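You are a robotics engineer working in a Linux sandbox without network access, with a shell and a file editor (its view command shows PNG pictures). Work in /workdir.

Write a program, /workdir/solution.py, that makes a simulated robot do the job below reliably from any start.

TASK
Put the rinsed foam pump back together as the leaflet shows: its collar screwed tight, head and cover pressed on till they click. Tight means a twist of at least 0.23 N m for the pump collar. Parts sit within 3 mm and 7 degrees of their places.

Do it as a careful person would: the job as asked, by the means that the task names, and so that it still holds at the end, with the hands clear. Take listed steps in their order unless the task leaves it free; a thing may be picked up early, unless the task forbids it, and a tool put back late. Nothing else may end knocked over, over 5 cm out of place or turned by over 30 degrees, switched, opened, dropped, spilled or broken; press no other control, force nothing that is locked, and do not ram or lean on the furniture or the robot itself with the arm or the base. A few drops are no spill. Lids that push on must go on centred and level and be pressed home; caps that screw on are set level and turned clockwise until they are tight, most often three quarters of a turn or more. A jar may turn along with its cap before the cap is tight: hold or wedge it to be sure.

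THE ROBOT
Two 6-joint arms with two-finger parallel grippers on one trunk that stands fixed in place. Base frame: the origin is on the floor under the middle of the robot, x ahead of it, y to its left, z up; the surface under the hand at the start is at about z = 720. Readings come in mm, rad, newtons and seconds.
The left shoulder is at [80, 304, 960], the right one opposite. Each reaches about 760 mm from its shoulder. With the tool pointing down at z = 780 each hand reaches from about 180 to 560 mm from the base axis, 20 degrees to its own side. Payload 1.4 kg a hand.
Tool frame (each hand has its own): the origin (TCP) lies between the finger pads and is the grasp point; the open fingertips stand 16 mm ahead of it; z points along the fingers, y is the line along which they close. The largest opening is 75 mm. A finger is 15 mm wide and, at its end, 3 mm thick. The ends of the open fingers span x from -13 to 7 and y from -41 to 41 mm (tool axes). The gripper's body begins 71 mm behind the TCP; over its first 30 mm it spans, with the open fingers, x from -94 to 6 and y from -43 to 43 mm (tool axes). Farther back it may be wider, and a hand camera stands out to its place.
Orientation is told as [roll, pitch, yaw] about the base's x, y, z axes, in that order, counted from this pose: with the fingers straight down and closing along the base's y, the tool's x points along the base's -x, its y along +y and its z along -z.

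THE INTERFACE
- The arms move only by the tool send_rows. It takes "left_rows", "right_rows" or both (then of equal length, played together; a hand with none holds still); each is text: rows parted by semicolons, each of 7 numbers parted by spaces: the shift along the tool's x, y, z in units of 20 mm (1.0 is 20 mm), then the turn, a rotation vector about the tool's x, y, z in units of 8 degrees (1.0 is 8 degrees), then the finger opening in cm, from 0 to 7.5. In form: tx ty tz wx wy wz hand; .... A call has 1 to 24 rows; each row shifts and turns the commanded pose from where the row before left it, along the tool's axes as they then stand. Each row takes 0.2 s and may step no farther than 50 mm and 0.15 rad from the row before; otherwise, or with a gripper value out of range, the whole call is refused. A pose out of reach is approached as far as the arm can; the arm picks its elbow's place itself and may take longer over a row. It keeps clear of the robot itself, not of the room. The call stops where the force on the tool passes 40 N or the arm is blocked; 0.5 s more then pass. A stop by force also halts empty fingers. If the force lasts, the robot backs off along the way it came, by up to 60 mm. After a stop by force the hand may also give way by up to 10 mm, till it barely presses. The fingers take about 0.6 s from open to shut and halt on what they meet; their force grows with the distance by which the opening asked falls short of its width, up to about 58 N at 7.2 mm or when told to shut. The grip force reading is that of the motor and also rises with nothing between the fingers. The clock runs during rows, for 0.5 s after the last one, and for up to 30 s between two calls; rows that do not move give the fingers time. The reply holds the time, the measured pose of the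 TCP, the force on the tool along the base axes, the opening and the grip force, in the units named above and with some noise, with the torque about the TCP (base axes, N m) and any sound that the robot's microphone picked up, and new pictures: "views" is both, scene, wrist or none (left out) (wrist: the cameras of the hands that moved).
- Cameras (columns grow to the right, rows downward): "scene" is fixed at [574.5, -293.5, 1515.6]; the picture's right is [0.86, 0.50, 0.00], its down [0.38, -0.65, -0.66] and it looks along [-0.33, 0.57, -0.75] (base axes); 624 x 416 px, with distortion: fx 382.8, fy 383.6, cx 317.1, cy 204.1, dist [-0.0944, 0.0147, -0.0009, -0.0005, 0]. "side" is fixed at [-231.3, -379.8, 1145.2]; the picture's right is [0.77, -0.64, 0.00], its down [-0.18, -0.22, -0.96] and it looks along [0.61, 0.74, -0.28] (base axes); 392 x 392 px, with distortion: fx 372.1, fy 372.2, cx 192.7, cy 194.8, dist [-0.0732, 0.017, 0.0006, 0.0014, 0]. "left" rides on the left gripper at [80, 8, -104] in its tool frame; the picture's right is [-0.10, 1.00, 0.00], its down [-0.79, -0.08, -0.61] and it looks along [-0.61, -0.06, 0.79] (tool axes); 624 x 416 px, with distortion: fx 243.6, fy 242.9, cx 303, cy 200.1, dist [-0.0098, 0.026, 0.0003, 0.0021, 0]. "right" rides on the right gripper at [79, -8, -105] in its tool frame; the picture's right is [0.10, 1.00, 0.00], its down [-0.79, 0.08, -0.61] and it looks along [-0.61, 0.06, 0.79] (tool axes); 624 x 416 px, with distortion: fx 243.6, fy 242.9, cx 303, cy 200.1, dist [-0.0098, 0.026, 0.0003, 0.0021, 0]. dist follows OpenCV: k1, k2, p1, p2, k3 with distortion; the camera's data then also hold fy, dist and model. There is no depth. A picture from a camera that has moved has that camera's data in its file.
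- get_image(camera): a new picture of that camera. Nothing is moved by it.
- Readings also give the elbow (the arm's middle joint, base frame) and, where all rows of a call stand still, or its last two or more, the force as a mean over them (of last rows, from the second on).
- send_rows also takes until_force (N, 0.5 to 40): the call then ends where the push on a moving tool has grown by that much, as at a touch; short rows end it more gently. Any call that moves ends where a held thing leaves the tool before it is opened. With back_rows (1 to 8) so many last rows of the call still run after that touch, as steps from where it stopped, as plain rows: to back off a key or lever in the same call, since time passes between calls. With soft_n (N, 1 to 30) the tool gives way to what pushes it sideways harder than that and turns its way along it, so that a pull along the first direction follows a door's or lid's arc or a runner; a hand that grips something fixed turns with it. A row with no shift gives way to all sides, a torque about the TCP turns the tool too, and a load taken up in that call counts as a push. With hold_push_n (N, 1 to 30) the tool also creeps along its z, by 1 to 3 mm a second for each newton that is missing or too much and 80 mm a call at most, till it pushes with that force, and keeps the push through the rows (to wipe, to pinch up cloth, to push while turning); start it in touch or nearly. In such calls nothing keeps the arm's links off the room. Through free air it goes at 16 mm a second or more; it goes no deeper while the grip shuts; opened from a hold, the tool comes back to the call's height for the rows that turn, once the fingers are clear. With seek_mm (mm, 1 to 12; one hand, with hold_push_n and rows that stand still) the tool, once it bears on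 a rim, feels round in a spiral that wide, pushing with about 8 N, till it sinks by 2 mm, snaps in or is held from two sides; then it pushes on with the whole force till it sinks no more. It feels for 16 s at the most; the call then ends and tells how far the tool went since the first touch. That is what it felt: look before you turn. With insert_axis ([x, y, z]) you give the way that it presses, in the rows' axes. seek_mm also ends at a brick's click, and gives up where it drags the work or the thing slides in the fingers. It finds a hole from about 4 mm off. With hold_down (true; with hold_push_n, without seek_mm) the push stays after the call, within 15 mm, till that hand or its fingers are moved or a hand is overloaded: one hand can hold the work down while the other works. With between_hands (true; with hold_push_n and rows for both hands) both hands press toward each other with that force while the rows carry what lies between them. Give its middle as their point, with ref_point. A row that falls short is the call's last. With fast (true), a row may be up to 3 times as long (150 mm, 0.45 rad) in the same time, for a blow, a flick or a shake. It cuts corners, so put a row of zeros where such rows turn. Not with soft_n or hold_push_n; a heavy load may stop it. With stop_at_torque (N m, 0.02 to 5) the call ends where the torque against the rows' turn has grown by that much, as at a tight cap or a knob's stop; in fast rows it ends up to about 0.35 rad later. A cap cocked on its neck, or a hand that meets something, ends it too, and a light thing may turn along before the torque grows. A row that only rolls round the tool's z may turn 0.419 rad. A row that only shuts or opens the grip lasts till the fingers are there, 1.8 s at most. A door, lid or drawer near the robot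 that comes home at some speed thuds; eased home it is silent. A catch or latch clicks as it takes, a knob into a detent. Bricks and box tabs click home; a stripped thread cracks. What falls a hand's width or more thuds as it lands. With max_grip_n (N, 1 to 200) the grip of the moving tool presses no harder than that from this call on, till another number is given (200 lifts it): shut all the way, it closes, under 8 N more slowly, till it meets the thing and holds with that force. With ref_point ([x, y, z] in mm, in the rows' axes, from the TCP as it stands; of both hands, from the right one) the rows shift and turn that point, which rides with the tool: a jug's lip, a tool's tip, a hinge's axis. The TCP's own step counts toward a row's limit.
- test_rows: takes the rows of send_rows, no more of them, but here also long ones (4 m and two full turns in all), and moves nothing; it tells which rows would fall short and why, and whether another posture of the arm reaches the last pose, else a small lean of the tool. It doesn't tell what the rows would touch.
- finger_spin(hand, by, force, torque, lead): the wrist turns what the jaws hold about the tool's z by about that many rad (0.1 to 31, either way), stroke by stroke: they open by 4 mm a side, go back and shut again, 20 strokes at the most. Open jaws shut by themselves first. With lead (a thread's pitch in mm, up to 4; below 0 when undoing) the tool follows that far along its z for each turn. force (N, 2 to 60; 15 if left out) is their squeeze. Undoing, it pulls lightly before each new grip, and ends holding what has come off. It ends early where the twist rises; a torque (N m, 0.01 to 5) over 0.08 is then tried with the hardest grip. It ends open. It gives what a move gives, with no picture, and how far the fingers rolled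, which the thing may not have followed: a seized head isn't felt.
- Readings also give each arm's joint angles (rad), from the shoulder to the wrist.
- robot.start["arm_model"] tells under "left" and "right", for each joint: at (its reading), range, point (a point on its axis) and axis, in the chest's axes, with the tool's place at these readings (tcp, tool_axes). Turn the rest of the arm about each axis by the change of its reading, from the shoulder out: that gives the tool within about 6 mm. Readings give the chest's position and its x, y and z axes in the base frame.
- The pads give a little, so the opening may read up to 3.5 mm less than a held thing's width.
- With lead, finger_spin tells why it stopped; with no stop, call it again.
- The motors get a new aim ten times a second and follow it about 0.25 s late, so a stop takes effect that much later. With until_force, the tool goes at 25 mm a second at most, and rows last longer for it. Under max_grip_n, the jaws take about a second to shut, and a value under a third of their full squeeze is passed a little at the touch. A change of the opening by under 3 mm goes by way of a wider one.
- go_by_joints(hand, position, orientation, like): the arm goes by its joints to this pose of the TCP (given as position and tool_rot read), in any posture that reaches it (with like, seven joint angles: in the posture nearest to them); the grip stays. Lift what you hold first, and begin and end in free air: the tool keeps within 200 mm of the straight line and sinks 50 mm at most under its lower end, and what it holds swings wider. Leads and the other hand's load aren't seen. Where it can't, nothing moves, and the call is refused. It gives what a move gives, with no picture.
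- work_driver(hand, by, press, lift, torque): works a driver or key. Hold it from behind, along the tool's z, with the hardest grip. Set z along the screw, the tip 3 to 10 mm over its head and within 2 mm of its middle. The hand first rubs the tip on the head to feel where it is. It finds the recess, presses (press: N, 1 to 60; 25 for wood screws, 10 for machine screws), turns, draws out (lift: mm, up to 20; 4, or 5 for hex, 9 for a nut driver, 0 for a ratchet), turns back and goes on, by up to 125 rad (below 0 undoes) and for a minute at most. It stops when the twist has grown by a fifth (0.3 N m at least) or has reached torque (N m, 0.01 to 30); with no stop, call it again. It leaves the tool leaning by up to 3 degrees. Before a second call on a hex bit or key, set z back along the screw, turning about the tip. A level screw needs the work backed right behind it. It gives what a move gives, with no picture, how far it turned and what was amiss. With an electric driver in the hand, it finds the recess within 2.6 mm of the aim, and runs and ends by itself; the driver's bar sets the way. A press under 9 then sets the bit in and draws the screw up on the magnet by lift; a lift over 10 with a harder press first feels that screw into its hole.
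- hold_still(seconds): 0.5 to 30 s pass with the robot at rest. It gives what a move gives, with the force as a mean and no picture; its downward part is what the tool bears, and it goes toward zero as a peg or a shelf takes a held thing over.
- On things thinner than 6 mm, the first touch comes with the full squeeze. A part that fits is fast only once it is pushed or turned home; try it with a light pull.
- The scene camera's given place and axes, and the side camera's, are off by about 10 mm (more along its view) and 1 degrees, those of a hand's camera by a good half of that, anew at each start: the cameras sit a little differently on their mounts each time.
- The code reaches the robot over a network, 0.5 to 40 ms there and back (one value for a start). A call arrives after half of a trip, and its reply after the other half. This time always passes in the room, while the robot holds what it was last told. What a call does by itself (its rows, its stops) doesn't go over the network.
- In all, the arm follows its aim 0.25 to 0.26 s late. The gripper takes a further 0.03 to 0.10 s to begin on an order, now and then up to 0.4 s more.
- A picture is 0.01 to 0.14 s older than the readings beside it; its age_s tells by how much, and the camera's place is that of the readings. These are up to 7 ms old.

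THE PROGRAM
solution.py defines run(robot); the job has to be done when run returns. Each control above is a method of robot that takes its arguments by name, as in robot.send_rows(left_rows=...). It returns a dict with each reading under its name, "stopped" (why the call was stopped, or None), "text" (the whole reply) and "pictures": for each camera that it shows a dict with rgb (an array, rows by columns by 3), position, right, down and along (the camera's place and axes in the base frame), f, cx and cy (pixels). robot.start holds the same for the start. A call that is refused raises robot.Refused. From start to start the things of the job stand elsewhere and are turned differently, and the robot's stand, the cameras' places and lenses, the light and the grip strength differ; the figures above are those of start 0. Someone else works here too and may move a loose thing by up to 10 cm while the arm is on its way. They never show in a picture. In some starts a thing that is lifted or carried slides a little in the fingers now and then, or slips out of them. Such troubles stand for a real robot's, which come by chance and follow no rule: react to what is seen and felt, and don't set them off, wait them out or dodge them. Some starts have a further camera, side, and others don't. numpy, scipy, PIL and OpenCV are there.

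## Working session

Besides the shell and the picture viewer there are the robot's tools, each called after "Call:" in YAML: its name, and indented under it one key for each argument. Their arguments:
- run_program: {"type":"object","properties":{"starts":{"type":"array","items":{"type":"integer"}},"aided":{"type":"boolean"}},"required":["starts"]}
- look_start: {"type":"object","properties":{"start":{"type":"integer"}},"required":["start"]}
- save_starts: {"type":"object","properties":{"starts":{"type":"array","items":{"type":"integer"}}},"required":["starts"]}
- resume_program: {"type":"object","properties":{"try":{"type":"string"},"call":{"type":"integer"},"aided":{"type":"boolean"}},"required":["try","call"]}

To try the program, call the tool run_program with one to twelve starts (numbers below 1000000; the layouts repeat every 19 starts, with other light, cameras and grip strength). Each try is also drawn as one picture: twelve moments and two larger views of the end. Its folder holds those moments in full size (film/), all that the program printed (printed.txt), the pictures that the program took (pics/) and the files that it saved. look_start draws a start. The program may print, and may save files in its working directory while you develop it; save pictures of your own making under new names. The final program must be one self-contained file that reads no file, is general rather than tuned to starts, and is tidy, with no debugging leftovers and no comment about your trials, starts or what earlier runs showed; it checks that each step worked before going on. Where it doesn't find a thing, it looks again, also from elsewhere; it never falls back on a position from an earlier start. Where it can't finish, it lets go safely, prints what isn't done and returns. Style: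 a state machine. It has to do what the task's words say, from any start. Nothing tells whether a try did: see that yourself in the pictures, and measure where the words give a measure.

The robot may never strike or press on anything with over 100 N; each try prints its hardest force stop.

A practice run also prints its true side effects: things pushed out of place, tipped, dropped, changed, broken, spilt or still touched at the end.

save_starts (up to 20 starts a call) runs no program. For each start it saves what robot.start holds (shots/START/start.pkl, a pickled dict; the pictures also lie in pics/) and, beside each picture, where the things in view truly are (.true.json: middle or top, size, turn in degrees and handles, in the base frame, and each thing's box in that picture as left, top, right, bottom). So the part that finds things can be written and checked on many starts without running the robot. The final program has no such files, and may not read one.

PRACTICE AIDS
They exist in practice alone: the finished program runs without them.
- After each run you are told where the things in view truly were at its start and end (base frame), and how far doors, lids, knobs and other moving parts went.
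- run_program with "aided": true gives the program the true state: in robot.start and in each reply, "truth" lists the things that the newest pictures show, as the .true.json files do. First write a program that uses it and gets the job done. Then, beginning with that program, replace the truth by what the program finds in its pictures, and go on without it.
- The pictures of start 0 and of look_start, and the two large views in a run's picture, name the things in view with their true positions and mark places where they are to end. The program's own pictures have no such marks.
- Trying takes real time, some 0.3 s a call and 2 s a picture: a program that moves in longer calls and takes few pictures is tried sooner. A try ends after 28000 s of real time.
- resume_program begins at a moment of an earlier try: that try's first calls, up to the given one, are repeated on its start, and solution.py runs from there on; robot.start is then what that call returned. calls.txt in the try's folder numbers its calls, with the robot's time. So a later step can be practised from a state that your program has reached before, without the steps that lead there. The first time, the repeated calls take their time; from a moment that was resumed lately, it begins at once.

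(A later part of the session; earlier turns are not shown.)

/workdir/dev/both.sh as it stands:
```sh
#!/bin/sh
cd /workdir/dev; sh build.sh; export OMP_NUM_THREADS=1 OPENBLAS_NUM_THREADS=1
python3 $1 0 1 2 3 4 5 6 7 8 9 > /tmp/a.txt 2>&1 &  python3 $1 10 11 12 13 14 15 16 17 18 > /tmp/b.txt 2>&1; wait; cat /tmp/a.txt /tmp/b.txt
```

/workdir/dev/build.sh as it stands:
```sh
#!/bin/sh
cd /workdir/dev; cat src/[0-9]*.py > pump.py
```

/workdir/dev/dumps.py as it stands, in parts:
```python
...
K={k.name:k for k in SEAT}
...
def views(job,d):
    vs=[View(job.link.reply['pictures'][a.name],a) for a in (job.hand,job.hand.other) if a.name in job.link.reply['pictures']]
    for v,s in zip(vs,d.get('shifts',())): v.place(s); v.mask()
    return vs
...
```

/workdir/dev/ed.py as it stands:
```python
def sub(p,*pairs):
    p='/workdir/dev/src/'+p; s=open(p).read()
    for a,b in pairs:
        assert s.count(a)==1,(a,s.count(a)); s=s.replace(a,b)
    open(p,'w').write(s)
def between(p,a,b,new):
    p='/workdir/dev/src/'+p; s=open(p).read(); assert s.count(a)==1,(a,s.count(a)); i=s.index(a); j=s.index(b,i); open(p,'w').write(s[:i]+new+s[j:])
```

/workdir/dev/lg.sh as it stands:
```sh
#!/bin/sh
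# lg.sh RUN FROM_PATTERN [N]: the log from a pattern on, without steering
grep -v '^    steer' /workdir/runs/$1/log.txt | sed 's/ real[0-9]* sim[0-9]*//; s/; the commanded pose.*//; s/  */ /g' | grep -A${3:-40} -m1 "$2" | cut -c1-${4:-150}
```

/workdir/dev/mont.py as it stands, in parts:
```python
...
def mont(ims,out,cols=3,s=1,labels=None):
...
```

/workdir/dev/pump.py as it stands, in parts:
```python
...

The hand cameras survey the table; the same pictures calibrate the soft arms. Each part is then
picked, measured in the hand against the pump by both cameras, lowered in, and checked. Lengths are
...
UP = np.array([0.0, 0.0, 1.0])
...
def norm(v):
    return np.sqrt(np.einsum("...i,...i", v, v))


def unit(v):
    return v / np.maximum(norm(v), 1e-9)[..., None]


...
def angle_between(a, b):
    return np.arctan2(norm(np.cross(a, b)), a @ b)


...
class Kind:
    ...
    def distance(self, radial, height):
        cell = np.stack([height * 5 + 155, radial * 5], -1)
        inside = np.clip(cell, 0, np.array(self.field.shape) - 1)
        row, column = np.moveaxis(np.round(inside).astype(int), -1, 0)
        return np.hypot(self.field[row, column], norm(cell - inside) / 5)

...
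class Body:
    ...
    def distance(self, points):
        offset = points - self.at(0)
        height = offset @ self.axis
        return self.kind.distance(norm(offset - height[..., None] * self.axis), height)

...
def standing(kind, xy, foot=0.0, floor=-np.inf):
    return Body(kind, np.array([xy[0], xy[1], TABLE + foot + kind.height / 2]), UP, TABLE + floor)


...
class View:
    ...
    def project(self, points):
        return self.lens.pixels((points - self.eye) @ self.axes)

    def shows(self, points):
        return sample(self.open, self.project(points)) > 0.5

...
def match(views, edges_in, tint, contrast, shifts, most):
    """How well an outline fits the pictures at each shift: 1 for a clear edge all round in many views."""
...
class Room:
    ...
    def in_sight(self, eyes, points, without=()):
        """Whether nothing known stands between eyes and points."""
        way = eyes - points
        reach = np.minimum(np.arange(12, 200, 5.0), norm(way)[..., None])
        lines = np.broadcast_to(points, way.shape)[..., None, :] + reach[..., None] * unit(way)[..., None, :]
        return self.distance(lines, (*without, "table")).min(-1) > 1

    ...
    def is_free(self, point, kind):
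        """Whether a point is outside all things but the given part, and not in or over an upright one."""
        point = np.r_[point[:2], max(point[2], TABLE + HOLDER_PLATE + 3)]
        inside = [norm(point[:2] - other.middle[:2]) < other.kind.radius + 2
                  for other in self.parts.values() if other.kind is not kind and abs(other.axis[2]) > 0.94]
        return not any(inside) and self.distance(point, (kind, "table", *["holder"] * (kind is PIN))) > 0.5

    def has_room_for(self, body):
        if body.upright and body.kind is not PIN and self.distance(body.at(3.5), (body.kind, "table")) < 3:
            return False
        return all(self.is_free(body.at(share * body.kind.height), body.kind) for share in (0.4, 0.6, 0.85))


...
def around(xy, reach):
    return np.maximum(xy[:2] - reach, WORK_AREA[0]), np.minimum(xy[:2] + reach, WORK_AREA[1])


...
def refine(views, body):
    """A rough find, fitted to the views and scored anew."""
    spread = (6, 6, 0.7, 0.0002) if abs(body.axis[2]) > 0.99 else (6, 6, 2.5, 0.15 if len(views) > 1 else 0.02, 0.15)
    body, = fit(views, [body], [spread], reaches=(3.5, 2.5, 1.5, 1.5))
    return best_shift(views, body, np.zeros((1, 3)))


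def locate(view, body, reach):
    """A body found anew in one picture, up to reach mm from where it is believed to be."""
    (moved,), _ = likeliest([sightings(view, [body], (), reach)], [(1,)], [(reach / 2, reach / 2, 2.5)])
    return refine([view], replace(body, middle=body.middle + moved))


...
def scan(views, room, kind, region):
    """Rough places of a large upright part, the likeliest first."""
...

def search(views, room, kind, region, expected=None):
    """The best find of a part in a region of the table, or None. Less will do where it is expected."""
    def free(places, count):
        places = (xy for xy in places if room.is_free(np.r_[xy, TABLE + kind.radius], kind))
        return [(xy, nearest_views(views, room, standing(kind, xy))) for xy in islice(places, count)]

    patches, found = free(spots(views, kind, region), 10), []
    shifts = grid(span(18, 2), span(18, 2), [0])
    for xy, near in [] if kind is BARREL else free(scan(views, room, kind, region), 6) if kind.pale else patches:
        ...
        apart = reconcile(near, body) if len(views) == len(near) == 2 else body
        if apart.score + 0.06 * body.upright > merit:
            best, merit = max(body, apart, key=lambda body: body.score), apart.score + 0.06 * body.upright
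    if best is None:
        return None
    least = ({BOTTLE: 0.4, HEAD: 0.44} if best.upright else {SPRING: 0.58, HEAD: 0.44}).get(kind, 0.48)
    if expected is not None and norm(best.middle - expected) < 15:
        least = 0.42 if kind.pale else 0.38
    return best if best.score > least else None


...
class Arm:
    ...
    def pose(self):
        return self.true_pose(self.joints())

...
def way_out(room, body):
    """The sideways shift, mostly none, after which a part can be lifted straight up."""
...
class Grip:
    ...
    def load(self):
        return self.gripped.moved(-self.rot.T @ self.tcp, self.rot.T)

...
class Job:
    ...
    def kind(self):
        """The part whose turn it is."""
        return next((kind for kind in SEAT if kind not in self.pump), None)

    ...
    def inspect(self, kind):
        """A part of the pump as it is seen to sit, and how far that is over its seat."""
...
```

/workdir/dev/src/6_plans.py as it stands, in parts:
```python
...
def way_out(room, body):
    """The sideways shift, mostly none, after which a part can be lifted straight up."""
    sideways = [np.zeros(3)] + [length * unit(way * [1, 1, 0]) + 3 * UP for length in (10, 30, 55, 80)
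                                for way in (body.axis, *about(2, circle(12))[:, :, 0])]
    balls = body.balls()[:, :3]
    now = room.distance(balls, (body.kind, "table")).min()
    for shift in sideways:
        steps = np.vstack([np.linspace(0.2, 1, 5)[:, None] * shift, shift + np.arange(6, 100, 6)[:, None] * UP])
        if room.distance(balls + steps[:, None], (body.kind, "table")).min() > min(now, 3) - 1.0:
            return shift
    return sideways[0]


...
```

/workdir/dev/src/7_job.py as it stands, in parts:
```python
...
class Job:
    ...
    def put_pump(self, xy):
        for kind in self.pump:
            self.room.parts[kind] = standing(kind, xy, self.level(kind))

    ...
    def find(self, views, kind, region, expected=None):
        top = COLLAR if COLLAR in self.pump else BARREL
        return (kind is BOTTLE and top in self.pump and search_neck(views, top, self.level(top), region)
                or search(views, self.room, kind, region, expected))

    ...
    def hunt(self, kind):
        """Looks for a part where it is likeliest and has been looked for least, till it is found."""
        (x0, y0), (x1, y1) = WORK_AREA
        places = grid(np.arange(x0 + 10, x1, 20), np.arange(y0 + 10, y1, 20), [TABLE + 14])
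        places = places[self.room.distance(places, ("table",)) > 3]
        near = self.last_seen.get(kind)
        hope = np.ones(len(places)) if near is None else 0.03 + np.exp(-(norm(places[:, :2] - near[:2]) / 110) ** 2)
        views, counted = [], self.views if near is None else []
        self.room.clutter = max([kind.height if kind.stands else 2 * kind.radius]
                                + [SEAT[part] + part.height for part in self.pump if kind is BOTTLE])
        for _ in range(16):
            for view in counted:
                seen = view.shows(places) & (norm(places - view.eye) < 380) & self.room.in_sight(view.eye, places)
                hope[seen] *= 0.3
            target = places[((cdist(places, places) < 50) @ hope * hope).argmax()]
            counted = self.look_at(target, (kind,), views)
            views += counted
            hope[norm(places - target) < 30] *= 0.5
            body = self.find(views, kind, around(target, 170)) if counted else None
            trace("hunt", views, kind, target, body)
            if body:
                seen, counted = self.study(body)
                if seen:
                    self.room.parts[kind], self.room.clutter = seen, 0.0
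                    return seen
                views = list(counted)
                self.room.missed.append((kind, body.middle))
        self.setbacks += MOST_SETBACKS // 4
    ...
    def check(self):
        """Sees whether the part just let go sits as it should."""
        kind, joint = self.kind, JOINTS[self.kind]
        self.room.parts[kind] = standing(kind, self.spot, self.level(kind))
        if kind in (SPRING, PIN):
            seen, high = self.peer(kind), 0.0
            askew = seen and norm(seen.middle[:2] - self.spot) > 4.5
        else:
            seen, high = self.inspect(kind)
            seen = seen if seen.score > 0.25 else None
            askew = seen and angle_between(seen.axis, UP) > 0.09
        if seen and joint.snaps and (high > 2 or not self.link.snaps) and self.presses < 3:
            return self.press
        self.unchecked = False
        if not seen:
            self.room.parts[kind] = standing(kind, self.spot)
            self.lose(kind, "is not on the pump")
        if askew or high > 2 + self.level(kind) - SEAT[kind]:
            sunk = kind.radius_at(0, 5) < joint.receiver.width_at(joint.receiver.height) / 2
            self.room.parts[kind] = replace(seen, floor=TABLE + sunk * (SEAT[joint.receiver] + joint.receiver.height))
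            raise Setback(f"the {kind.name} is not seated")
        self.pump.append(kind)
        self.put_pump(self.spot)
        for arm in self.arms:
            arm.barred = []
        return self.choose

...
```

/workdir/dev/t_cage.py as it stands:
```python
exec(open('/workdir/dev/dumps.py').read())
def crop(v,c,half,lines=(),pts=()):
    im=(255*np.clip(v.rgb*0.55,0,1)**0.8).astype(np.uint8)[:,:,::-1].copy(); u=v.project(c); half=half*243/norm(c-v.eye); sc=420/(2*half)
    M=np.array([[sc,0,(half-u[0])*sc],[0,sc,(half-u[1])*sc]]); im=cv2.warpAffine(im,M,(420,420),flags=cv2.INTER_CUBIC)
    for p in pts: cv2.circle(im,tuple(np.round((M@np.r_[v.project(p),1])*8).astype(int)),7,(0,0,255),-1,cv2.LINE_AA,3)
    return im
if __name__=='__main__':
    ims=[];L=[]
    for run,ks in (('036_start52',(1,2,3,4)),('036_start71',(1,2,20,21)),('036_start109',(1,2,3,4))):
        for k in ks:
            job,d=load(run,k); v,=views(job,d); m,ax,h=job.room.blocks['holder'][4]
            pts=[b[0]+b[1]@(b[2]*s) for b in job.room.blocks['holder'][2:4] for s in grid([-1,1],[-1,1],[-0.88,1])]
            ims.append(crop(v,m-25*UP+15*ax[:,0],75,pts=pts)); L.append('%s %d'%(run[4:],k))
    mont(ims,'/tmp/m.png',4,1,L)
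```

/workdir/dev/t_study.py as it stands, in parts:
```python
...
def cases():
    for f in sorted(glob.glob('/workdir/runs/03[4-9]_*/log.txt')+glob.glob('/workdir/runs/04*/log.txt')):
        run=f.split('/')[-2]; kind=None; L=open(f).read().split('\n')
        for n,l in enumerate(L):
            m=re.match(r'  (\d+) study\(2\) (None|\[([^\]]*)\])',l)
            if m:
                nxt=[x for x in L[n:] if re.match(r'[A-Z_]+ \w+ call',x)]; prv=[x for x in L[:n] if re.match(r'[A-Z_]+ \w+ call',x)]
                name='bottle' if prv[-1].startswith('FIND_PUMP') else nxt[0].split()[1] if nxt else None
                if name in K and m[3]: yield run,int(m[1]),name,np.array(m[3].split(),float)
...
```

```bash
cd /workdir/dev; sh lg.sh 043_start62 "FETCH cover" 45 170; echo; grep -h "CHECK" /workdir/runs/04*/log.txt | grep cmp_cover | sed 's/  */ /g' | cut -c1-130
```

```text
FETCH cover call451
 grip l pinch33 play22 aside0 skew0.0 lean0.00 m2.0 
 047_pick_cover l d[ 1.5 -0.6 0. ] s-0.05 tilt0 T[-80.5 -63.4 -1. ] 0
setback: the cover is not where it was
RECOVER cover call457
 048 hunt cover at [350. 140.] None T [438. 212. 747.]
 049 hunt cover at [370. 200.] None T [438. 212. 747.]
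 050 hunt cover at [310. 240.] None T [438. 212. 747.]
 050 hunt cover at [250. 80.] None T [438. 212. 747.]
 051 hunt cover at [290. 140.] None T [438. 212. 747.]
 052 hunt cover at [230. 240.] None T [438. 212. 747.]
 053 hunt cover at [230. 40.] None T [438. 212. 747.]
 054 hunt cover at [430. 220.] None T [438. 212. 747.]
 054 hunt cover at [250. 80.] None T [438. 212. 747.]
 align 1.53 [-5.6 -9.9 2.7]
 055 hunt cover at [410. 340.] None T [438. 212. 747.]
 056 hunt cover at [210. 0.] None T [438. 212. 747.]
 056 hunt cover at [250. 80.] None T [438. 212. 747.]
 057 hunt cover at [450. 440.] None T [438. 212. 747.]
 058 hunt cover at [570. -60.] None T [438. 212. 747.]
 059 hunt cover at [210. 480.] None T [438. 212. 747.]
 060 hunt cover at [210. 300.] None T [438. 212. 747.]
setback: the cover is nowhere to be seen
RECOVER cover call509
CHECK cover call511
 062_cmp_cover m1.6/0.1/1.7/0.2 CHECK -0.2 tilt0.9 bot0.51 col0.88 hea0.74 cov0.39 T -120.2 tilt0
FINISH None call518
The pump is assembled.
END calls 520 pics 102 real 1562 cpu 155 setbacks 7 MB 369

 100_cmp_cover m1.4/0.8/1.4/0.5 CHECK -0.2 tilt1.0 bot0.61 col0.45 hea0.65 cov0.81 T -0.2 tilt0
 121_cmp_cover m1.7/0.9/1.3/0.5 CHECK -0.3 tilt0.6 bot0.90 col0.50 hea0.57 cov0.82 T -0.2 tilt0
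 124_cmp_cover m1.7/0.7/1.4/0.7 CHECK -0.1 tilt1.8 bot0.86 col0.34 hea0.80 cov0.78 T -0.2 tilt0
 067_cmp_cover m1.6/0.8/1.4/0.3 CHECK 0.1 tilt1.2 bot0.77 col0.48 hea0.61 cov0.78 T -0.2 tilt0
 071_cmp_cover m1.2/0.6/1.3/0.5 CHECK 0.1 tilt0.5 bot0.66 col0.53 hea0.67 cov0.81 T -0.2 tilt0
 054_cmp_cover m1.8/0.8/1.0/0.5 CHECK -0.2 tilt0.7 bot0.78 col0.44 hea0.29 cov0.91 T -0.2 tilt0
 060_cmp_cover m1.8/0.8/1.2/0.5 CHECK -0.1 tilt0.6 bot0.71 col0.44 hea0.54 cov0.90 T -0.2 tilt0
 054_cmp_cover m1.6/0.8/1.5/0.4 CHECK -0.5 tilt0.6 bot0.58 col0.47 hea0.62 cov0.80 T -0.2 tilt0
 051_cmp_cover m1.9/0.8/1.3/0.4 CHECK -0.3 tilt0.2 bot0.73 col0.43 hea0.59 cov0.74 T -0.2 tilt0
 059_cmp_cover m1.7/0.8/1.6/0.5 CHECK -0.5 tilt0.9 bot0.72 col0.52 hea0.57 cov0.89 T -0.2 tilt0
 067_cmp_cover m1.7/0.7/1.1/0.4 CHECK 0.9 tilt1.3 bot0.76 col0.45 hea0.62 cov0.70 T -0.2 tilt0
 062_cmp_cover m1.6/0.1/1.7/0.2 CHECK -0.2 tilt0.9 bot0.51 col0.88 hea0.74 cov0.39 T -120.2 tilt0
 069_cmp_cover m1.9/0.8/1.4/0.5 CHECK 0.1 tilt0.8 bot0.84 col0.51 hea0.60 cov0.87 T -0.2 tilt0
 066_cmp_cover m1.9/0.8/1.2/0.4 CHECK -0.3 tilt0.0 bot0.88 col0.59 hea0.62 cov0.78 T -0.2 tilt0
```

```bash
cd /workdir/dev; cat > t_holder.py <<'E'
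import pickle,glob,sys,numpy as np
for run in sys.argv[1:]:
    last=None
    for f in sorted(glob.glob('/workdir/runs/%s/ov/*_.pkl'%run)):
        d=pickle.load(open(f,'rb')); t=d['T'].get('holder')
        if t and (last is None or np.abs(np.subtract(t['centre'],last)).max()>1): last=t['centre']; print(run,f[-8:-5],d['call'],last,t['yaw'],len(d['pump']))
E
python3 t_holder.py 043_start60 043_start67 043_start58 043_start63; sh lg.sh 043_start60 "study" 16 150
```

```text
043_start60 001 40 [356.0, 310.0, 762.0] -87.0 0
043_start60 024 201 [378.0, 320.0, 762.0] -89.0 3
043_start67 004 64 [385.0, 318.0, 762.0] -90.0 1
043_start67 016 134 [384.0, 316.0, 762.0] -90.0 2
043_start67 034 260 [384.0, 308.0, 762.0] -87.0 4
043_start58 001 40 [314.0, 320.0, 762.0] -90.0 1
043_start58 008 87 [321.0, 322.0, 762.0] -90.0 1
043_start63 001 40 [365.0, 335.0, 762.0] -90.0 0
043_start63 031 252 [362.0, 331.0, 762.0] -88.0 3
 005 study(2) [516.5 296.7 734.6] s0.63 tilt80 T[-3.5 -2.3 2.6] 80
FETCH barrel call69
 grip l pinch60 play22 aside0 skew0.0 lean1.65 m1.6 goal [368.5 171.7 732.8] [-0.3 -1. 0.1]
 006_pick_barrel l d[-0.2 -0.1 1.4] s0.65 tilt81 T[-3.7 -2.4 4. ] 80
 007_pick_barrel l d[-0.8 -0.5 1. ] s0.59 tilt82 T[-4.4 -2.9 4.9] 80
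 gap 14.4 15.2
PUT_DOWN barrel call83
 008_seen_barrel l d[-1.2 3. 4.8] s0.65 tilt82 T[-2.7 -3.2 5.6] 80
 010 study(2) [365.5 174.2 734.4] s0.72 tilt80 T[-4.5 -3.8 2.4] 80
FETCH barrel call99
 grip l pinch110 play22 aside0 skew0.0 lean0.90 m1.6 
 011_pick_barrel l d[ 0.8 -1.3 1.6] s0.74 tilt80 T[-3.7 -5. 3.9] 80
 012_pick_barrel l d[0.7 1.2 0.7] s0.71 tilt80 T[-3. -3.9 4.7] 80
 gap 37.3 38.0
INSERT barrel call111
 013_cmp_barrel m0.1/0.8/0.7/0.7 foot135.4 d[-0.7 0.6] tilt1.8 lift-4.9 bot0.82 bar0.99 T foot136 d[-1. 1.] tilt1
 014_cmp_barrel m0.1/0.9/0.7/0.8 foot132.3 d[0.5 1.5] tilt0.4 lift-5.3 bot0.82 bar0.99 T foot133 d[0. 1.] tilt1
```

```bash
cd /workdir/dev; sh lg.sh 043_start60 "FETCH pin" 14 190; grep -B1 -A3 "FETCH pin" /workdir/runs/043_start60/log.txt | head -0; cat > e1.py <<'E'
from t_cage import *
ims=[];L=[]
for k in (22,23,24):
    job,d=load('043_start60',k); v=views(job,d)[0]; T=np.array([311,307,748.]); tcp,rot=job.hand.pose()
    ims.append(crop(v,T,70,pts=[T,tcp+rot@[0,0,10]])); L.append('60 %d'%k); print(k,d['call'],tcp,rot[:,2].round(2).tolist(),rot[:,1].round(2).tolist(),job.hand.gap)
for k in (47,48,49,51,54):
    job,d=load('043_start62',k); v=views(job,d)[0]; T=np.array([438,212,747.])
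    ims.append(crop(v,T,90,pts=[T])); L.append('62 %d'%k); print(k,v.eye,norm(v.eye-T),v.project(T),unit(T-v.eye)[2].round(2), refine([v],standing(COVER,T)).score,locate(v,standing(COVER,T),12).score)
mont(ims,'/tmp/m.png',4,1,L)
E
python3 e1.py
```

```text
FETCH pin call181
 grip l pinch42 play22 aside0 skew0.0 lean0.00 m2.0 
 022_pick_pin l d[-0.2 0.7 -0.8] s0.75 tilt0 T[-3.6 -3.6 -0.8] 0
 023_pick_pin l d[ 0.6 -0. 0.1] s0.52 tilt0 T[-3. -3.6 -0.7] 0
 gap 4.7 5.2
INSERT pin call196
 024_cmp_pin m1.8/0.7/1.3/0.7 foot149.9 d[-2.3 0.4] tilt1.1 lift-0.2 bot0.72 bar0.88 pin0.96 T foot150 d[-1. 1.] tilt1
 025_cmp_pin m1.8/0.6/1.3/0.7 foot130.3 d[-0.3 -0.8] tilt0.6 lift-0.1 bot0.73 bar0.87 pin0.91 T foot130 d[0. 0.] tilt1
CHECK pin call218
 026_seen_barrel l d[1. 1. 0.] s1.75 tilt0 T[-3.1 -3.6 0. ] 0
 bore 59.0 447.25
 026_peer_pin PEER [-0.5 -0.2 0. ] T[-2.1 -3.6 0. ] 0
FETCH piston call222
 grip l pinch38 play22 aside0 skew0.0 lean0.00 m1.6 
 027_pick_piston l d[ 2.2 2.3 -0.1] s0.73 tilt0 T[-1.8 -5. 0.5] 0
22 184 [308.5 302.5 822.2] [0.01, 0.0, -1.0] [0.0, 1.0, 0.0] 27.1
23 189 [307.2 304.1 789.7] [-0.0, 0.0, -1.0] [-0.01, 1.0, 0.0] 27.1
24 201 [254.5 120.4 921.1] [0.01, -0.0, -1.0] [0.0, 1.0, -0.0] 4.7
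47 [332.6 229.8 919. ] 202.50275111967034 [443.9  91.2] -0.85 0.09707503766958858 0.6149742545250801
48 [388.1 279.5 859.1] 140.02331794278098 [ 507.7 -116.5] -0.8 0.12331001828105727 -0.09573777374468731
49 [226.4 200.3 858.8] 239.57868752754203 [325.1 151.4] -0.47 0.06616577588142368 0.34600054631525706
51 [220.3 213.2 893.4] 262.3620293295525 [372.4 192.9] -0.56 0.06780131015359087 0.5169270748694773
54 [455.9 317.7 898.3] 185.43673919529178 [320.1 109.4] -0.82 0.10940379924941154 0.5854425585196215
```

View /tmp/m.png

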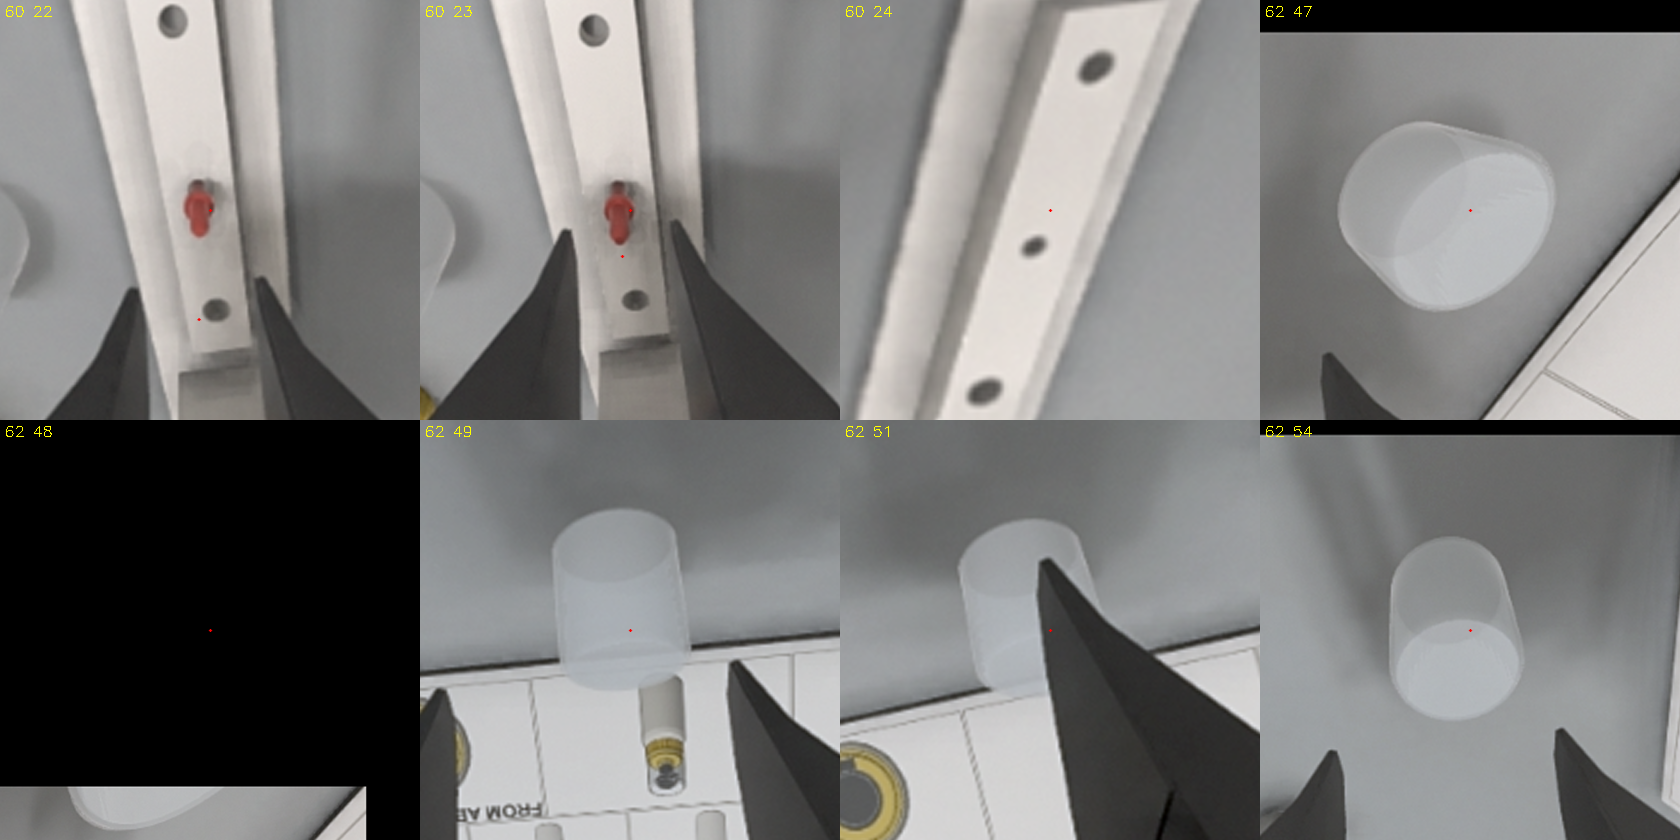

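```bash
cd /workdir/dev; cat > e1.py <<'E'
from t_cage import *
import re,collections
for run in ('043_start60','043_start67','043_start63','043_start58','043_start59'):
    for f in sorted(glob.glob('/workdir/runs/%s/ov/*_pick_*.jpg'%run)):
        k=int(f.split('/')[-1][:3]); job,d=load(run,k); o=way_out(job.room,d['seen'])
        if o.any(): print(run,k,d['seen'].kind.name,d['seen'].middle,o)
S=collections.defaultdict(list)
for f in glob.glob('/workdir/runs/0[34]*/log.txt'):
    for l in open(f):
        m=re.search(r'cmp_(\w+) m(\S+) CHECK (\S+) tilt(\S+) (.*) T (\S+) tilt',l)
        if m:
            sc=float(re.search(m[1][:3]+r'(\d\.\d+)',m[5])[1]); ms=m[2].split('/')
            S[m[1],abs(float(m[6]))<15].append((sc,round(float(ms[1])+float(ms[3]),1)))
for k,v in sorted(S.items()): print(k,len(v),sorted(v)[:6],'min merit',sorted(m for _,m in v)[:4])
E
python3 e1.py
```

```text
043_start60 22 pin [307.4 303.4 747.2] [26. 15.  3.]
043_start60 23 pin [308.  303.4 747.3] [26. 15.  3.]
043_start67 30 pin [335.1 312.9 746.8] [-1.1 -9.9  3. ]
043_start63 29 pin [342.1 327.7 747.4] [-5.  -8.7  3. ]
043_start63 30 pin [341.7 327.8 746.9] [-5.  -8.7  3. ]
043_start59 15 pin [351.  365.2 747.5] [-2.4  9.7  3. ]
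('barrel', True) 40 [(0.84, 1.6), (0.85, 1.6), (0.86, 1.5), (0.86, 1.6), (0.87, 1.6), (0.88, 1.3)] min merit [1.3, 1.3, 1.3, 1.4]
('collar', False) 2 [(0.62, 1.5), (0.85, 1.5)] min merit [1.5, 1.5]
('collar', True) 108 [(0.74, 1.3), (0.84, 1.5), (0.84, 1.7), (0.85, 1.3), (0.85, 1.5), (0.85, 1.7)] min merit [1.3, 1.3, 1.3, 1.3]
('cover', False) 1 [(0.39, 0.3)] min merit [0.3]
('cover', True) 30 [(0.67, 1.1), (0.7, 1.1), (0.74, 1.2), (0.74, 1.2), (0.75, 1.3), (0.76, 1.2)] min merit [1.0, 1.1, 1.1, 1.1]
('head', True) 33 [(0.61, 1.5), (0.65, 1.0), (0.65, 1.2), (0.65, 1.4), (0.65, 1.5), (0.65, 1.6)] min merit [1.0, 1.2, 1.2, 1.2]
('mesh', False) 1 [(0.0, 0.2)] min merit [0.2]
('mesh', True) 31 [(0.57, 1.4), (0.59, 1.1), (0.59, 1.2), (0.6, 1.3), (0.61, 1.2), (0.61, 1.3)] min merit [1.1, 1.1, 1.1, 1.1]
('pin', True) 6 [(0.69, 0.7), (0.73, 0.7), (0.8, 0.8), (0.82, 0.8), (0.85, 0.8), (0.87, 0.8)] min merit [0.7, 0.7, 0.8, 0.8]
('piston', False) 1 [(0.0, 0.2)] min merit [0.2]
('piston', True) 38 [(0.6, 1.4), (0.73, 1.1), (0.74, 1.3), (0.75, 1.1), (0.75, 1.3), (0.76, 1.0)] min merit [1.0, 1.1, 1.1, 1.2]
('spring', True) 6 [(0.38, 0.6), (0.5, 0.7), (0.52, 0.7), (0.53, 0.7), (0.57, 0.6), (0.62, 0.6)] min merit [0.6, 0.6, 0.6, 0.7]
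```

```bash
cd /workdir/dev; cat > e1.py <<'E'
from ed import *
between('6_plans.py','    now = room.distance(balls','    return sideways[0]',
'''    now = room.distance(balls, (body.kind, "table"))
    least = np.where(now > 0, np.minimum(now, 3) - 2.5, -np.inf)
    for shift in sideways:
        steps = np.vstack([np.linspace(0.2, 1, 5)[:, None] * shift, shift + np.arange(6, 100, 6)[:, None] * UP])
        if (room.distance(balls + steps[:, None], (body.kind, "table")) > least).all():
            return shift
''')
sub('7_job.py',
('''            seen = seen if seen.score > 0.25 else None
''','''            seen = seen if seen.score > (0.53 if kind.clear else 0.35) else None
'''),
('''        places = places[self.room.distance(places, ("table",)) > 3]
''','''        places = places[[self.room.is_free(place, kind) for place in places]]
'''),
('''            body = self.find(views, kind, around(target, 170)) if counted else None
''','''            region = around(target, 170)
            body = (self.find(counted, kind, region) or self.find(views, kind, region)) if counted else None
'''),
('''        self.pump.append(kind)
        self.put_pump(self.spot)
''','''        self.pump.append(kind)
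        self.put_pump(self.spot)
        self.link.snaps = self.presses = 0
'''))
E
python3 e1.py; sh build.sh; cat > t_hunt.py <<'E'
import os; os.environ['OMP_NUM_THREADS']=os.environ['OPENBLAS_NUM_THREADS']='1'
from t_cage import *
import re,time
cv2.setNumThreads(1)
runs=sorted(glob.glob('/workdir/runs/03[4-9]_*/log.txt')+glob.glob('/workdir/runs/04*/log.txt')); half=int(sys.argv[1])>0; t0=time.time(); cnt=0
for f in runs[half::2]:
    run=f.split('/')[-2]; done=set(); out=[]
    for l in open(f):
        m=re.match(r' +(\d+) hunt (\w+) at \[ *(\S+) +(\S+) *\]',l)
        if not m or m[1] in done or len(done)>=13: continue
        done.add(m[1])
        try: job,d=load(run,int(m[1]))
        except Exception: continue
        kind=K[m[2]]; t=d['T'].get(m[2]); v=views(job,d)[0]; job.room.parts.pop(kind,None)
        if not t: continue
        T=np.array(t['centre']); vis=v.shows(T[None])[0] and norm(T-v.eye)<330 and job.room.in_sight(v.eye,T)
        b=job.find([v],kind,around(np.array([float(m[3]),float(m[4])]),170)); cnt+=1
        ok=b and norm(b.middle-T)<25
        out.append('%s%s'%(m[2][:3],'+%.2f'%b.score if ok else ' FALSE%.2f(%s,t%.0f)'%(b.score,m[1],np.degrees(angle_between(b.axis,UP))) if b else ' MISS(%s,d%.0f)'%(m[1],norm(T-v.eye)) if vis else '.'))
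    if out: print(run[:3]+run[9:],re.sub(r'(\w\w\w\. ?)+','. ',' '.join(out)),flush=True)
print(cnt,time.time()-t0)
E
time sh both.sh t_hunt.py
```

```text
0340 cov MISS(056,d162)
03415 bar+0.71 bar+0.70 . 
03614 spr MISS(003,d170) . spr FAL. 71(005,t90) . spr+0.56 spr MISS(011,d213) spr FAL. 69(012,t90) . 
03690 . spr FAL. 71(004,t90) spr+0.65 spr MISS(010,d172) spr FAL. 64(011,t90) spr FAL. 65(012,t0) . spr+0.62 spr MISS(027,d234) . spr+0.68
03714 . spr MISS(004,d233) spr+0.63 . spr+0.59 spr FAL. 62(015,t0) . spr+0.65 spr MISS(020,d239) . spr FAL. 60(026,t90) spr+0.61
03752 . spr+0.63 . spr FAL. 63(010,t90) spr FAL. 67(011,t0) . spr+0.63 spr FAL. 70(018,t0) . spr FAL. 62(024,t0) spr FAL. 66(025,t0) . spr+0.63
03790 . spr FAL. 74(005,t0) . spr FAL. 62(014,t90) . spr FAL. 51(018,t0) . spr+0.69 . spr FAL. 62(027,t90)
0384 mes+0.71
03910 bar+0.60 spr+0.65 . spr MISS(029,d235) spr FAL. 61(032,t0) spr+0.63 . spr MISS(046,d234) spr FAL. 62(049,t0) . 
0396 bar+0.67 mes+0.70
04020 bar+0.60 pin+0.50 bot+0.55 bot+0.66 bot+0.65 bot+0.71 bot+0.51 bot+0.52 . bot+0.66 bot+0.57 . 
04024 bar+0.53 hea+0.56 hea+0.48 hea MISS(066,d195) hea+0.61 hea+0.51 . hea+0.54 hea+0.65 hea+0.61 hea FAL. 52(074,t0) hea+0.49 hea+0.52
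04029 spr+0.72
04138 bot+0.57 cov MISS(060,d180) cov+0.52
04141 mes+0.65 mes MISS(058,d192) mes+0.69 mes MISS(066,d192) mes+0.69 mes MISS(074,d194) mes+0.69 mes+0.71 mes+0.63 mes+0.66 . mes+0.67
04148 spr+0.69 spr+0.69 spr+0.69 spr+0.59 spr MISS(026,d205) . spr+0.72 spr+0.67 spr+0.60 . 
04155 . hea+0.62
04363 bar+0.61
154 181.9134557247162
0345 col+0.58
03633 spr FAL. 49(003,t0) . spr FAL. 68(005,t0) spr FAL. 66(006,t90) spr FAL. 60(009,t90) spr FAL. 60(010,t0) spr+0.71 . spr FAL. 60(020,t0) spr+0.71 spr MISS(022,d157) spr MISS(023,d275) spr MISS(024,d217)
03671 . spr FAL. 68(006,t90) . spr+0.55 . spr+0.66
03733 . spr+0.69 spr FAL. 65(008,t90) spr FAL. 53(009,t0) . spr FAL. 50(015,t0) spr MISS(018,d246) . spr MISS(027,d247) . spr FAL. 61(033,t0)
03771 spr+0.67
03810 bot+0.75 bot+0.73 bot+0.74 bot+0.73 bot+0.76 bot+0.74 bot+0.74 bot+0.73 bot+0.74
03814 . spr+0.62 pis+0.62 pis+0.57
0386 bar+0.72 bot+0.63 bot+0.62 bot+0.70 . bot+0.61 . bot MISS(056,d316) bot FAL. 59(057,t90) . 
0389 cov+0.50
03916 pis+0.70
04019 bot+0.65 spr+0.73
04022 bot+0.65 pis+0.57 mes+0.73 mes+0.66 cov+0.66
04026 pin+0.74 pin MISS(030,d190) . 
04032 bot+0.58 bot+0.69 bot+0.58 bot+0.71 bot+0.67 bot+0.69 . bot MISS(071,d212) . 
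04139 bot+0.74 bot+0.76 bot+0.64 bot+0.73 bot+0.67 bot+0.77 bot+0.73 bot+0.58 bot+0.75 bot+0.76 bot+0.71 bot+0.46 bot+0.61
04145 bot MISS(046,d260) bot+0.68 bot+0.66 bot+0.62 bot+0.69 bot+0.59 bot+0.45 bot FAL. 50(073,t90) bot MISS(074,d205) bot+0.48 bot+0.49 . bot FAL. 64(078,t89)
04362 . cov MISS(049,d240) . cov+0.54 . cov MISS(060,d271)
141 151.49130535125732
real	3m2.865s
user	5m31.327s
sys	0m0.803s
```

```bash
cd /workdir/dev; cat > t_cov.py <<'E'
import os; os.environ['OMP_NUM_THREADS']=os.environ['OPENBLAS_NUM_THREADS']='1'
from t_cage import *
import re,time,inspect
cv2.setNumThreads(1)
exec(inspect.getsource(pump.search).replace('best if best.score > least else None','best').replace('def search','def search0'),pump.__dict__)
half=int(sys.argv[1])>0; rng=np.random.default_rng(int(half)); kind=K[os.environ.get('KIND','cover')]
fs=sorted(glob.glob('/workdir/runs/04*/ov/*_.pkl')); rng.shuffle(fs); tp=[];wrong=[];fp=[]; t0=time.time()
for f in fs:
    if len(tp)+len(wrong)>=45 and len(fp)>=25: break
    job,d=load(None,f); t=d['T'].get(kind.name); a=job.hand
    if not t or t['centre'][2]>760 or a.load or len(d['reply']['pictures'])>1 or a.gap<70: continue
    v=views(job,d)[0]; T=np.array(t['centre']); job.room.parts.pop(kind,None)
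    c=v.eye+v.axes[:,2]*(735-v.eye[2])/v.axes[2,2]
    vis=v.shows(T+np.array([[0,0,0],[0,0,.4],[0,0,-.4]])*kind.height).all() and norm(T-v.eye)<300 and job.room.in_sight(v.eye,T)
    if vis and len(tp)+len(wrong)<45:
        b=pump.search0([v],job.room,kind,around(T+np.r_[rng.uniform(-100,100,2),0],170))
        if b and norm(b.middle-T)<20: tp.append((round(b.score,2),b.upright))
        else: wrong.append((f[14:25]+f[-9:-5],b and round(b.score,2),round(locate(v,standing(kind,T),12).score,2),round(norm(T-v.eye)),round(unit(T-v.eye)[2],2)))
    elif not v.shows(T[None])[0] and len(fp)<25 and v.axes[2,2]<-0.4 and 200<c[0]<560:
        b=pump.search0([v],job.room,kind,around(c,170)); fp.append((round(b.score,2),b.upright) if b else (0,True))
P=lambda L:' '.join('%.2f%s'%(s,'' if u else '*') for s,u in sorted(L))
print('true',P(tp)); print('wrong',' '.join('%s:%s/%s d%s %s'%w for w in wrong)); print('absent',P(fp),time.time()-t0)
E
time sh both.sh t_cov.py
```

```text
true 0.36 0.36 0.37 0.41 0.48 0.49 0.51* 0.51 0.54 0.55 0.55 0.57 0.58 0.59 0.59 0.64 0.64 0.66 0.67 0.69 0.70 0.70 0.73 0.74 0.75 0.75 0.76 0.76 0.77 0.77 0.78 0.80
wrong 041_start38/066:0.46/0.62 d172 -0.54 040_start24/093:0.52/0.57 d170 -0.66 043_start63/011:0.65/0.08 d180 -0.84 043_start63/033:0.66/0.6 d270 -0.96 040_start24/075:0.44/0.65 d168 -0.64 040_start24/098:0.53/0.57 d170 -0.67 040_start24/081:0.52/0.26 d170 -0.66 041_start45/041:0.59/0.44 d295 -0.81 043_start63/005:0.5/0.5 d280 -0.39 043_start62/049:0.31/0.35 d240 -0.47 043_start63/064:0.76/-0.07 d174 -0.86 040_start24/099:0.41/0.53 d162 -0.66 040_start24/036:0.4/0.67 d267 -0.93
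absent 0.22 0.27 0.27 0.28 0.28 0.28 0.29 0.29 0.30 0.30 0.32* 0.33* 0.33* 0.34 0.35 0.35 0.37* 0.37 0.40* 0.40 0.42* 0.42* 0.44* 0.51* 0.58* 93.84695744514465
true 0.36 0.39 0.44 0.45* 0.45 0.47* 0.47* 0.47 0.48 0.49 0.50* 0.51 0.51 0.52 0.52 0.53* 0.53 0.54* 0.54 0.55* 0.59* 0.59* 0.59 0.60 0.61 0.63 0.64 0.66 0.70 0.72 0.74 0.74 0.75 0.76 0.77 0.77 0.77 0.78 0.80
wrong 041_start38/059:0.36/0.19 d168 -0.56 043_start62/030:0.28/0.71 d271 -0.94 040_start24/077:0.33/0.52 d180 -0.62 043_start63/064:0.76/-0.07 d174 -0.86 041_start38/067:0.39/0.16 d138 -0.52 043_start63/048:0.69/0.57 d255 -0.95
absent 0.19 0.21 0.23 0.27 0.28 0.28 0.29 0.29 0.30 0.33* 0.33 0.36* 0.36* 0.40 0.44* 0.45* 0.45* 0.46 0.47* 0.49* 0.49* 0.50* 0.56* 0.58* 0.66* 104.47714567184448
real	1m45.555s
user	3m16.874s
sys	0m1.042s
```

```bash
cd /workdir/dev; cat > e1.py <<'E'
from t_cage import *
import collections
rng=np.random.default_rng(0); fs=sorted(glob.glob('/workdir/runs/04*/ov/*_.pkl')); rng.shuffle(fs); S=collections.defaultdict(list)
for f in fs[:1100]:
    job,d=load(None,f); t=d['T'].get('cover'); a=job.hand
    if not t or t['centre'][2]>760 or t['tilt']>5 or 'start63' in f: continue
    for v in views(job,d):
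        T=np.array(t['centre']); job.room.parts.pop(COVER,None)
        if v.shows(T+np.array([[0,0,0],[0,0,22],[0,0,-22]])).all() and norm(T-v.eye)<380 and job.room.in_sight(v.eye,T):
            S[int(np.arcsin(-unit(T-v.eye)[2])/0.2),int(norm(T-v.eye)/60)].append(locate(v,standing(COVER,T),14).score)
for r in range(1,8): print('rise %.1f'%(0.2*r+0.1),' | '.join('d%d %s'%(60*k+30,'%.2f/%.2f(%d)'%(np.percentile(S[r,k],15),np.median(S[r,k]),len(S[r,k])) if S[r,k] else '-') for k in range(2,7)))
ims=[];L=[]
for run,k in (('043_start62',30),('040_start24',36),('040_start24',93),('040_start24',75),('041_start38',66),('041_start38',59),('041_start45',41),('043_start63',48)):
    job,d=load(run,k); v=views(job,d)[0]; T=np.array(d['T']['cover']['centre']); job.room.parts.pop(COVER,None); b=locate(v,standing(COVER,T),14)
    ims.append(crop(v,T,100,pts=[T])); L.append('%s %d'%(run[9:],k)); print(run,k,T,d['T']['cover']['tilt'],b.middle,round(b.score,2),job.room.has_room_for(b),job.room.is_free(b.middle,COVER),[p.round() for p in scan([v],job.room,COVER,around(T+20,170))[:2]])
mont(ims,'/tmp/m.png',4,1,L)
E
time python3 e1.py
```

```text
rise 0.3 d150 - | d210 - | d270 0.50/0.51(2) | d330 0.37/0.40(2) | d390 0.57/0.57(1)
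rise 0.5 d150 0.55/0.58(2) | d210 0.39/0.46(15) | d270 0.42/0.49(17) | d330 0.39/0.47(25) | d390 0.21/0.44(9)
rise 0.7 d150 0.44/0.53(20) | d210 0.43/0.53(30) | d270 0.42/0.49(14) | d330 0.42/0.52(28) | d390 0.35/0.49(19)
rise 0.9 d150 0.51/0.68(12) | d210 0.55/0.63(19) | d270 0.53/0.72(20) | d330 0.49/0.73(98) | d390 0.58/0.69(4)
rise 1.1 d150 0.40/0.70(18) | d210 0.68/0.73(6) | d270 0.61/0.72(20) | d330 0.71/0.77(30) | d390 -
rise 1.3 d150 0.60/0.67(10) | d210 0.56/0.56(1) | d270 0.67/0.72(11) | d330 0.58/0.66(5) | d390 -
rise 1.5 d150 0.55/0.58(4) | d210 - | d270 - | d330 - | d390 -
043_start62 30 [369. 153. 747.] 0 [357.  147.5 745.7] 0.71 True True [array([405., 347.]), array([338., 237.])]
040_start24 36 [369. 153. 747.] 0 [355.8 147.1 745.2] 0.68 True True [array([401., 343.]), array([545., 273.])]
040_start24 93 [372. 166. 747.] 0 [356.1 160.1 744. ] 0.56 True True [array([352., 157.]), array([548., 209.])]
040_start24 75 [372. 166. 747.] 0 [359.7 161.3 741.6] 0.6 True True [array([352., 159.]), array([349., 157.])]
041_start38 66 [468. -52. 747.] 0 [465.8 -70.  753.5] 0.63 True True [array([416., -67.]), array([464., -81.])]
041_start38 59 [468. -52. 747.] 0 [465.6 -70.2 753.9] 0.64 True True [array([464., -78.]), array([412., -67.])]
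041_start45 41 [244. 210. 747.] 0 [239.4 203.1 745.4] 0.44 True True [array([383., 361.]), array([240., 203.])]
043_start63 48 [463. 150. 747.] 0 [480.2 137.1 746.3] 0.7 True True [array([481., 137.]), array([481., 139.])]
real	1m50.613s
user	1m46.665s
sys	0m9.697s
```

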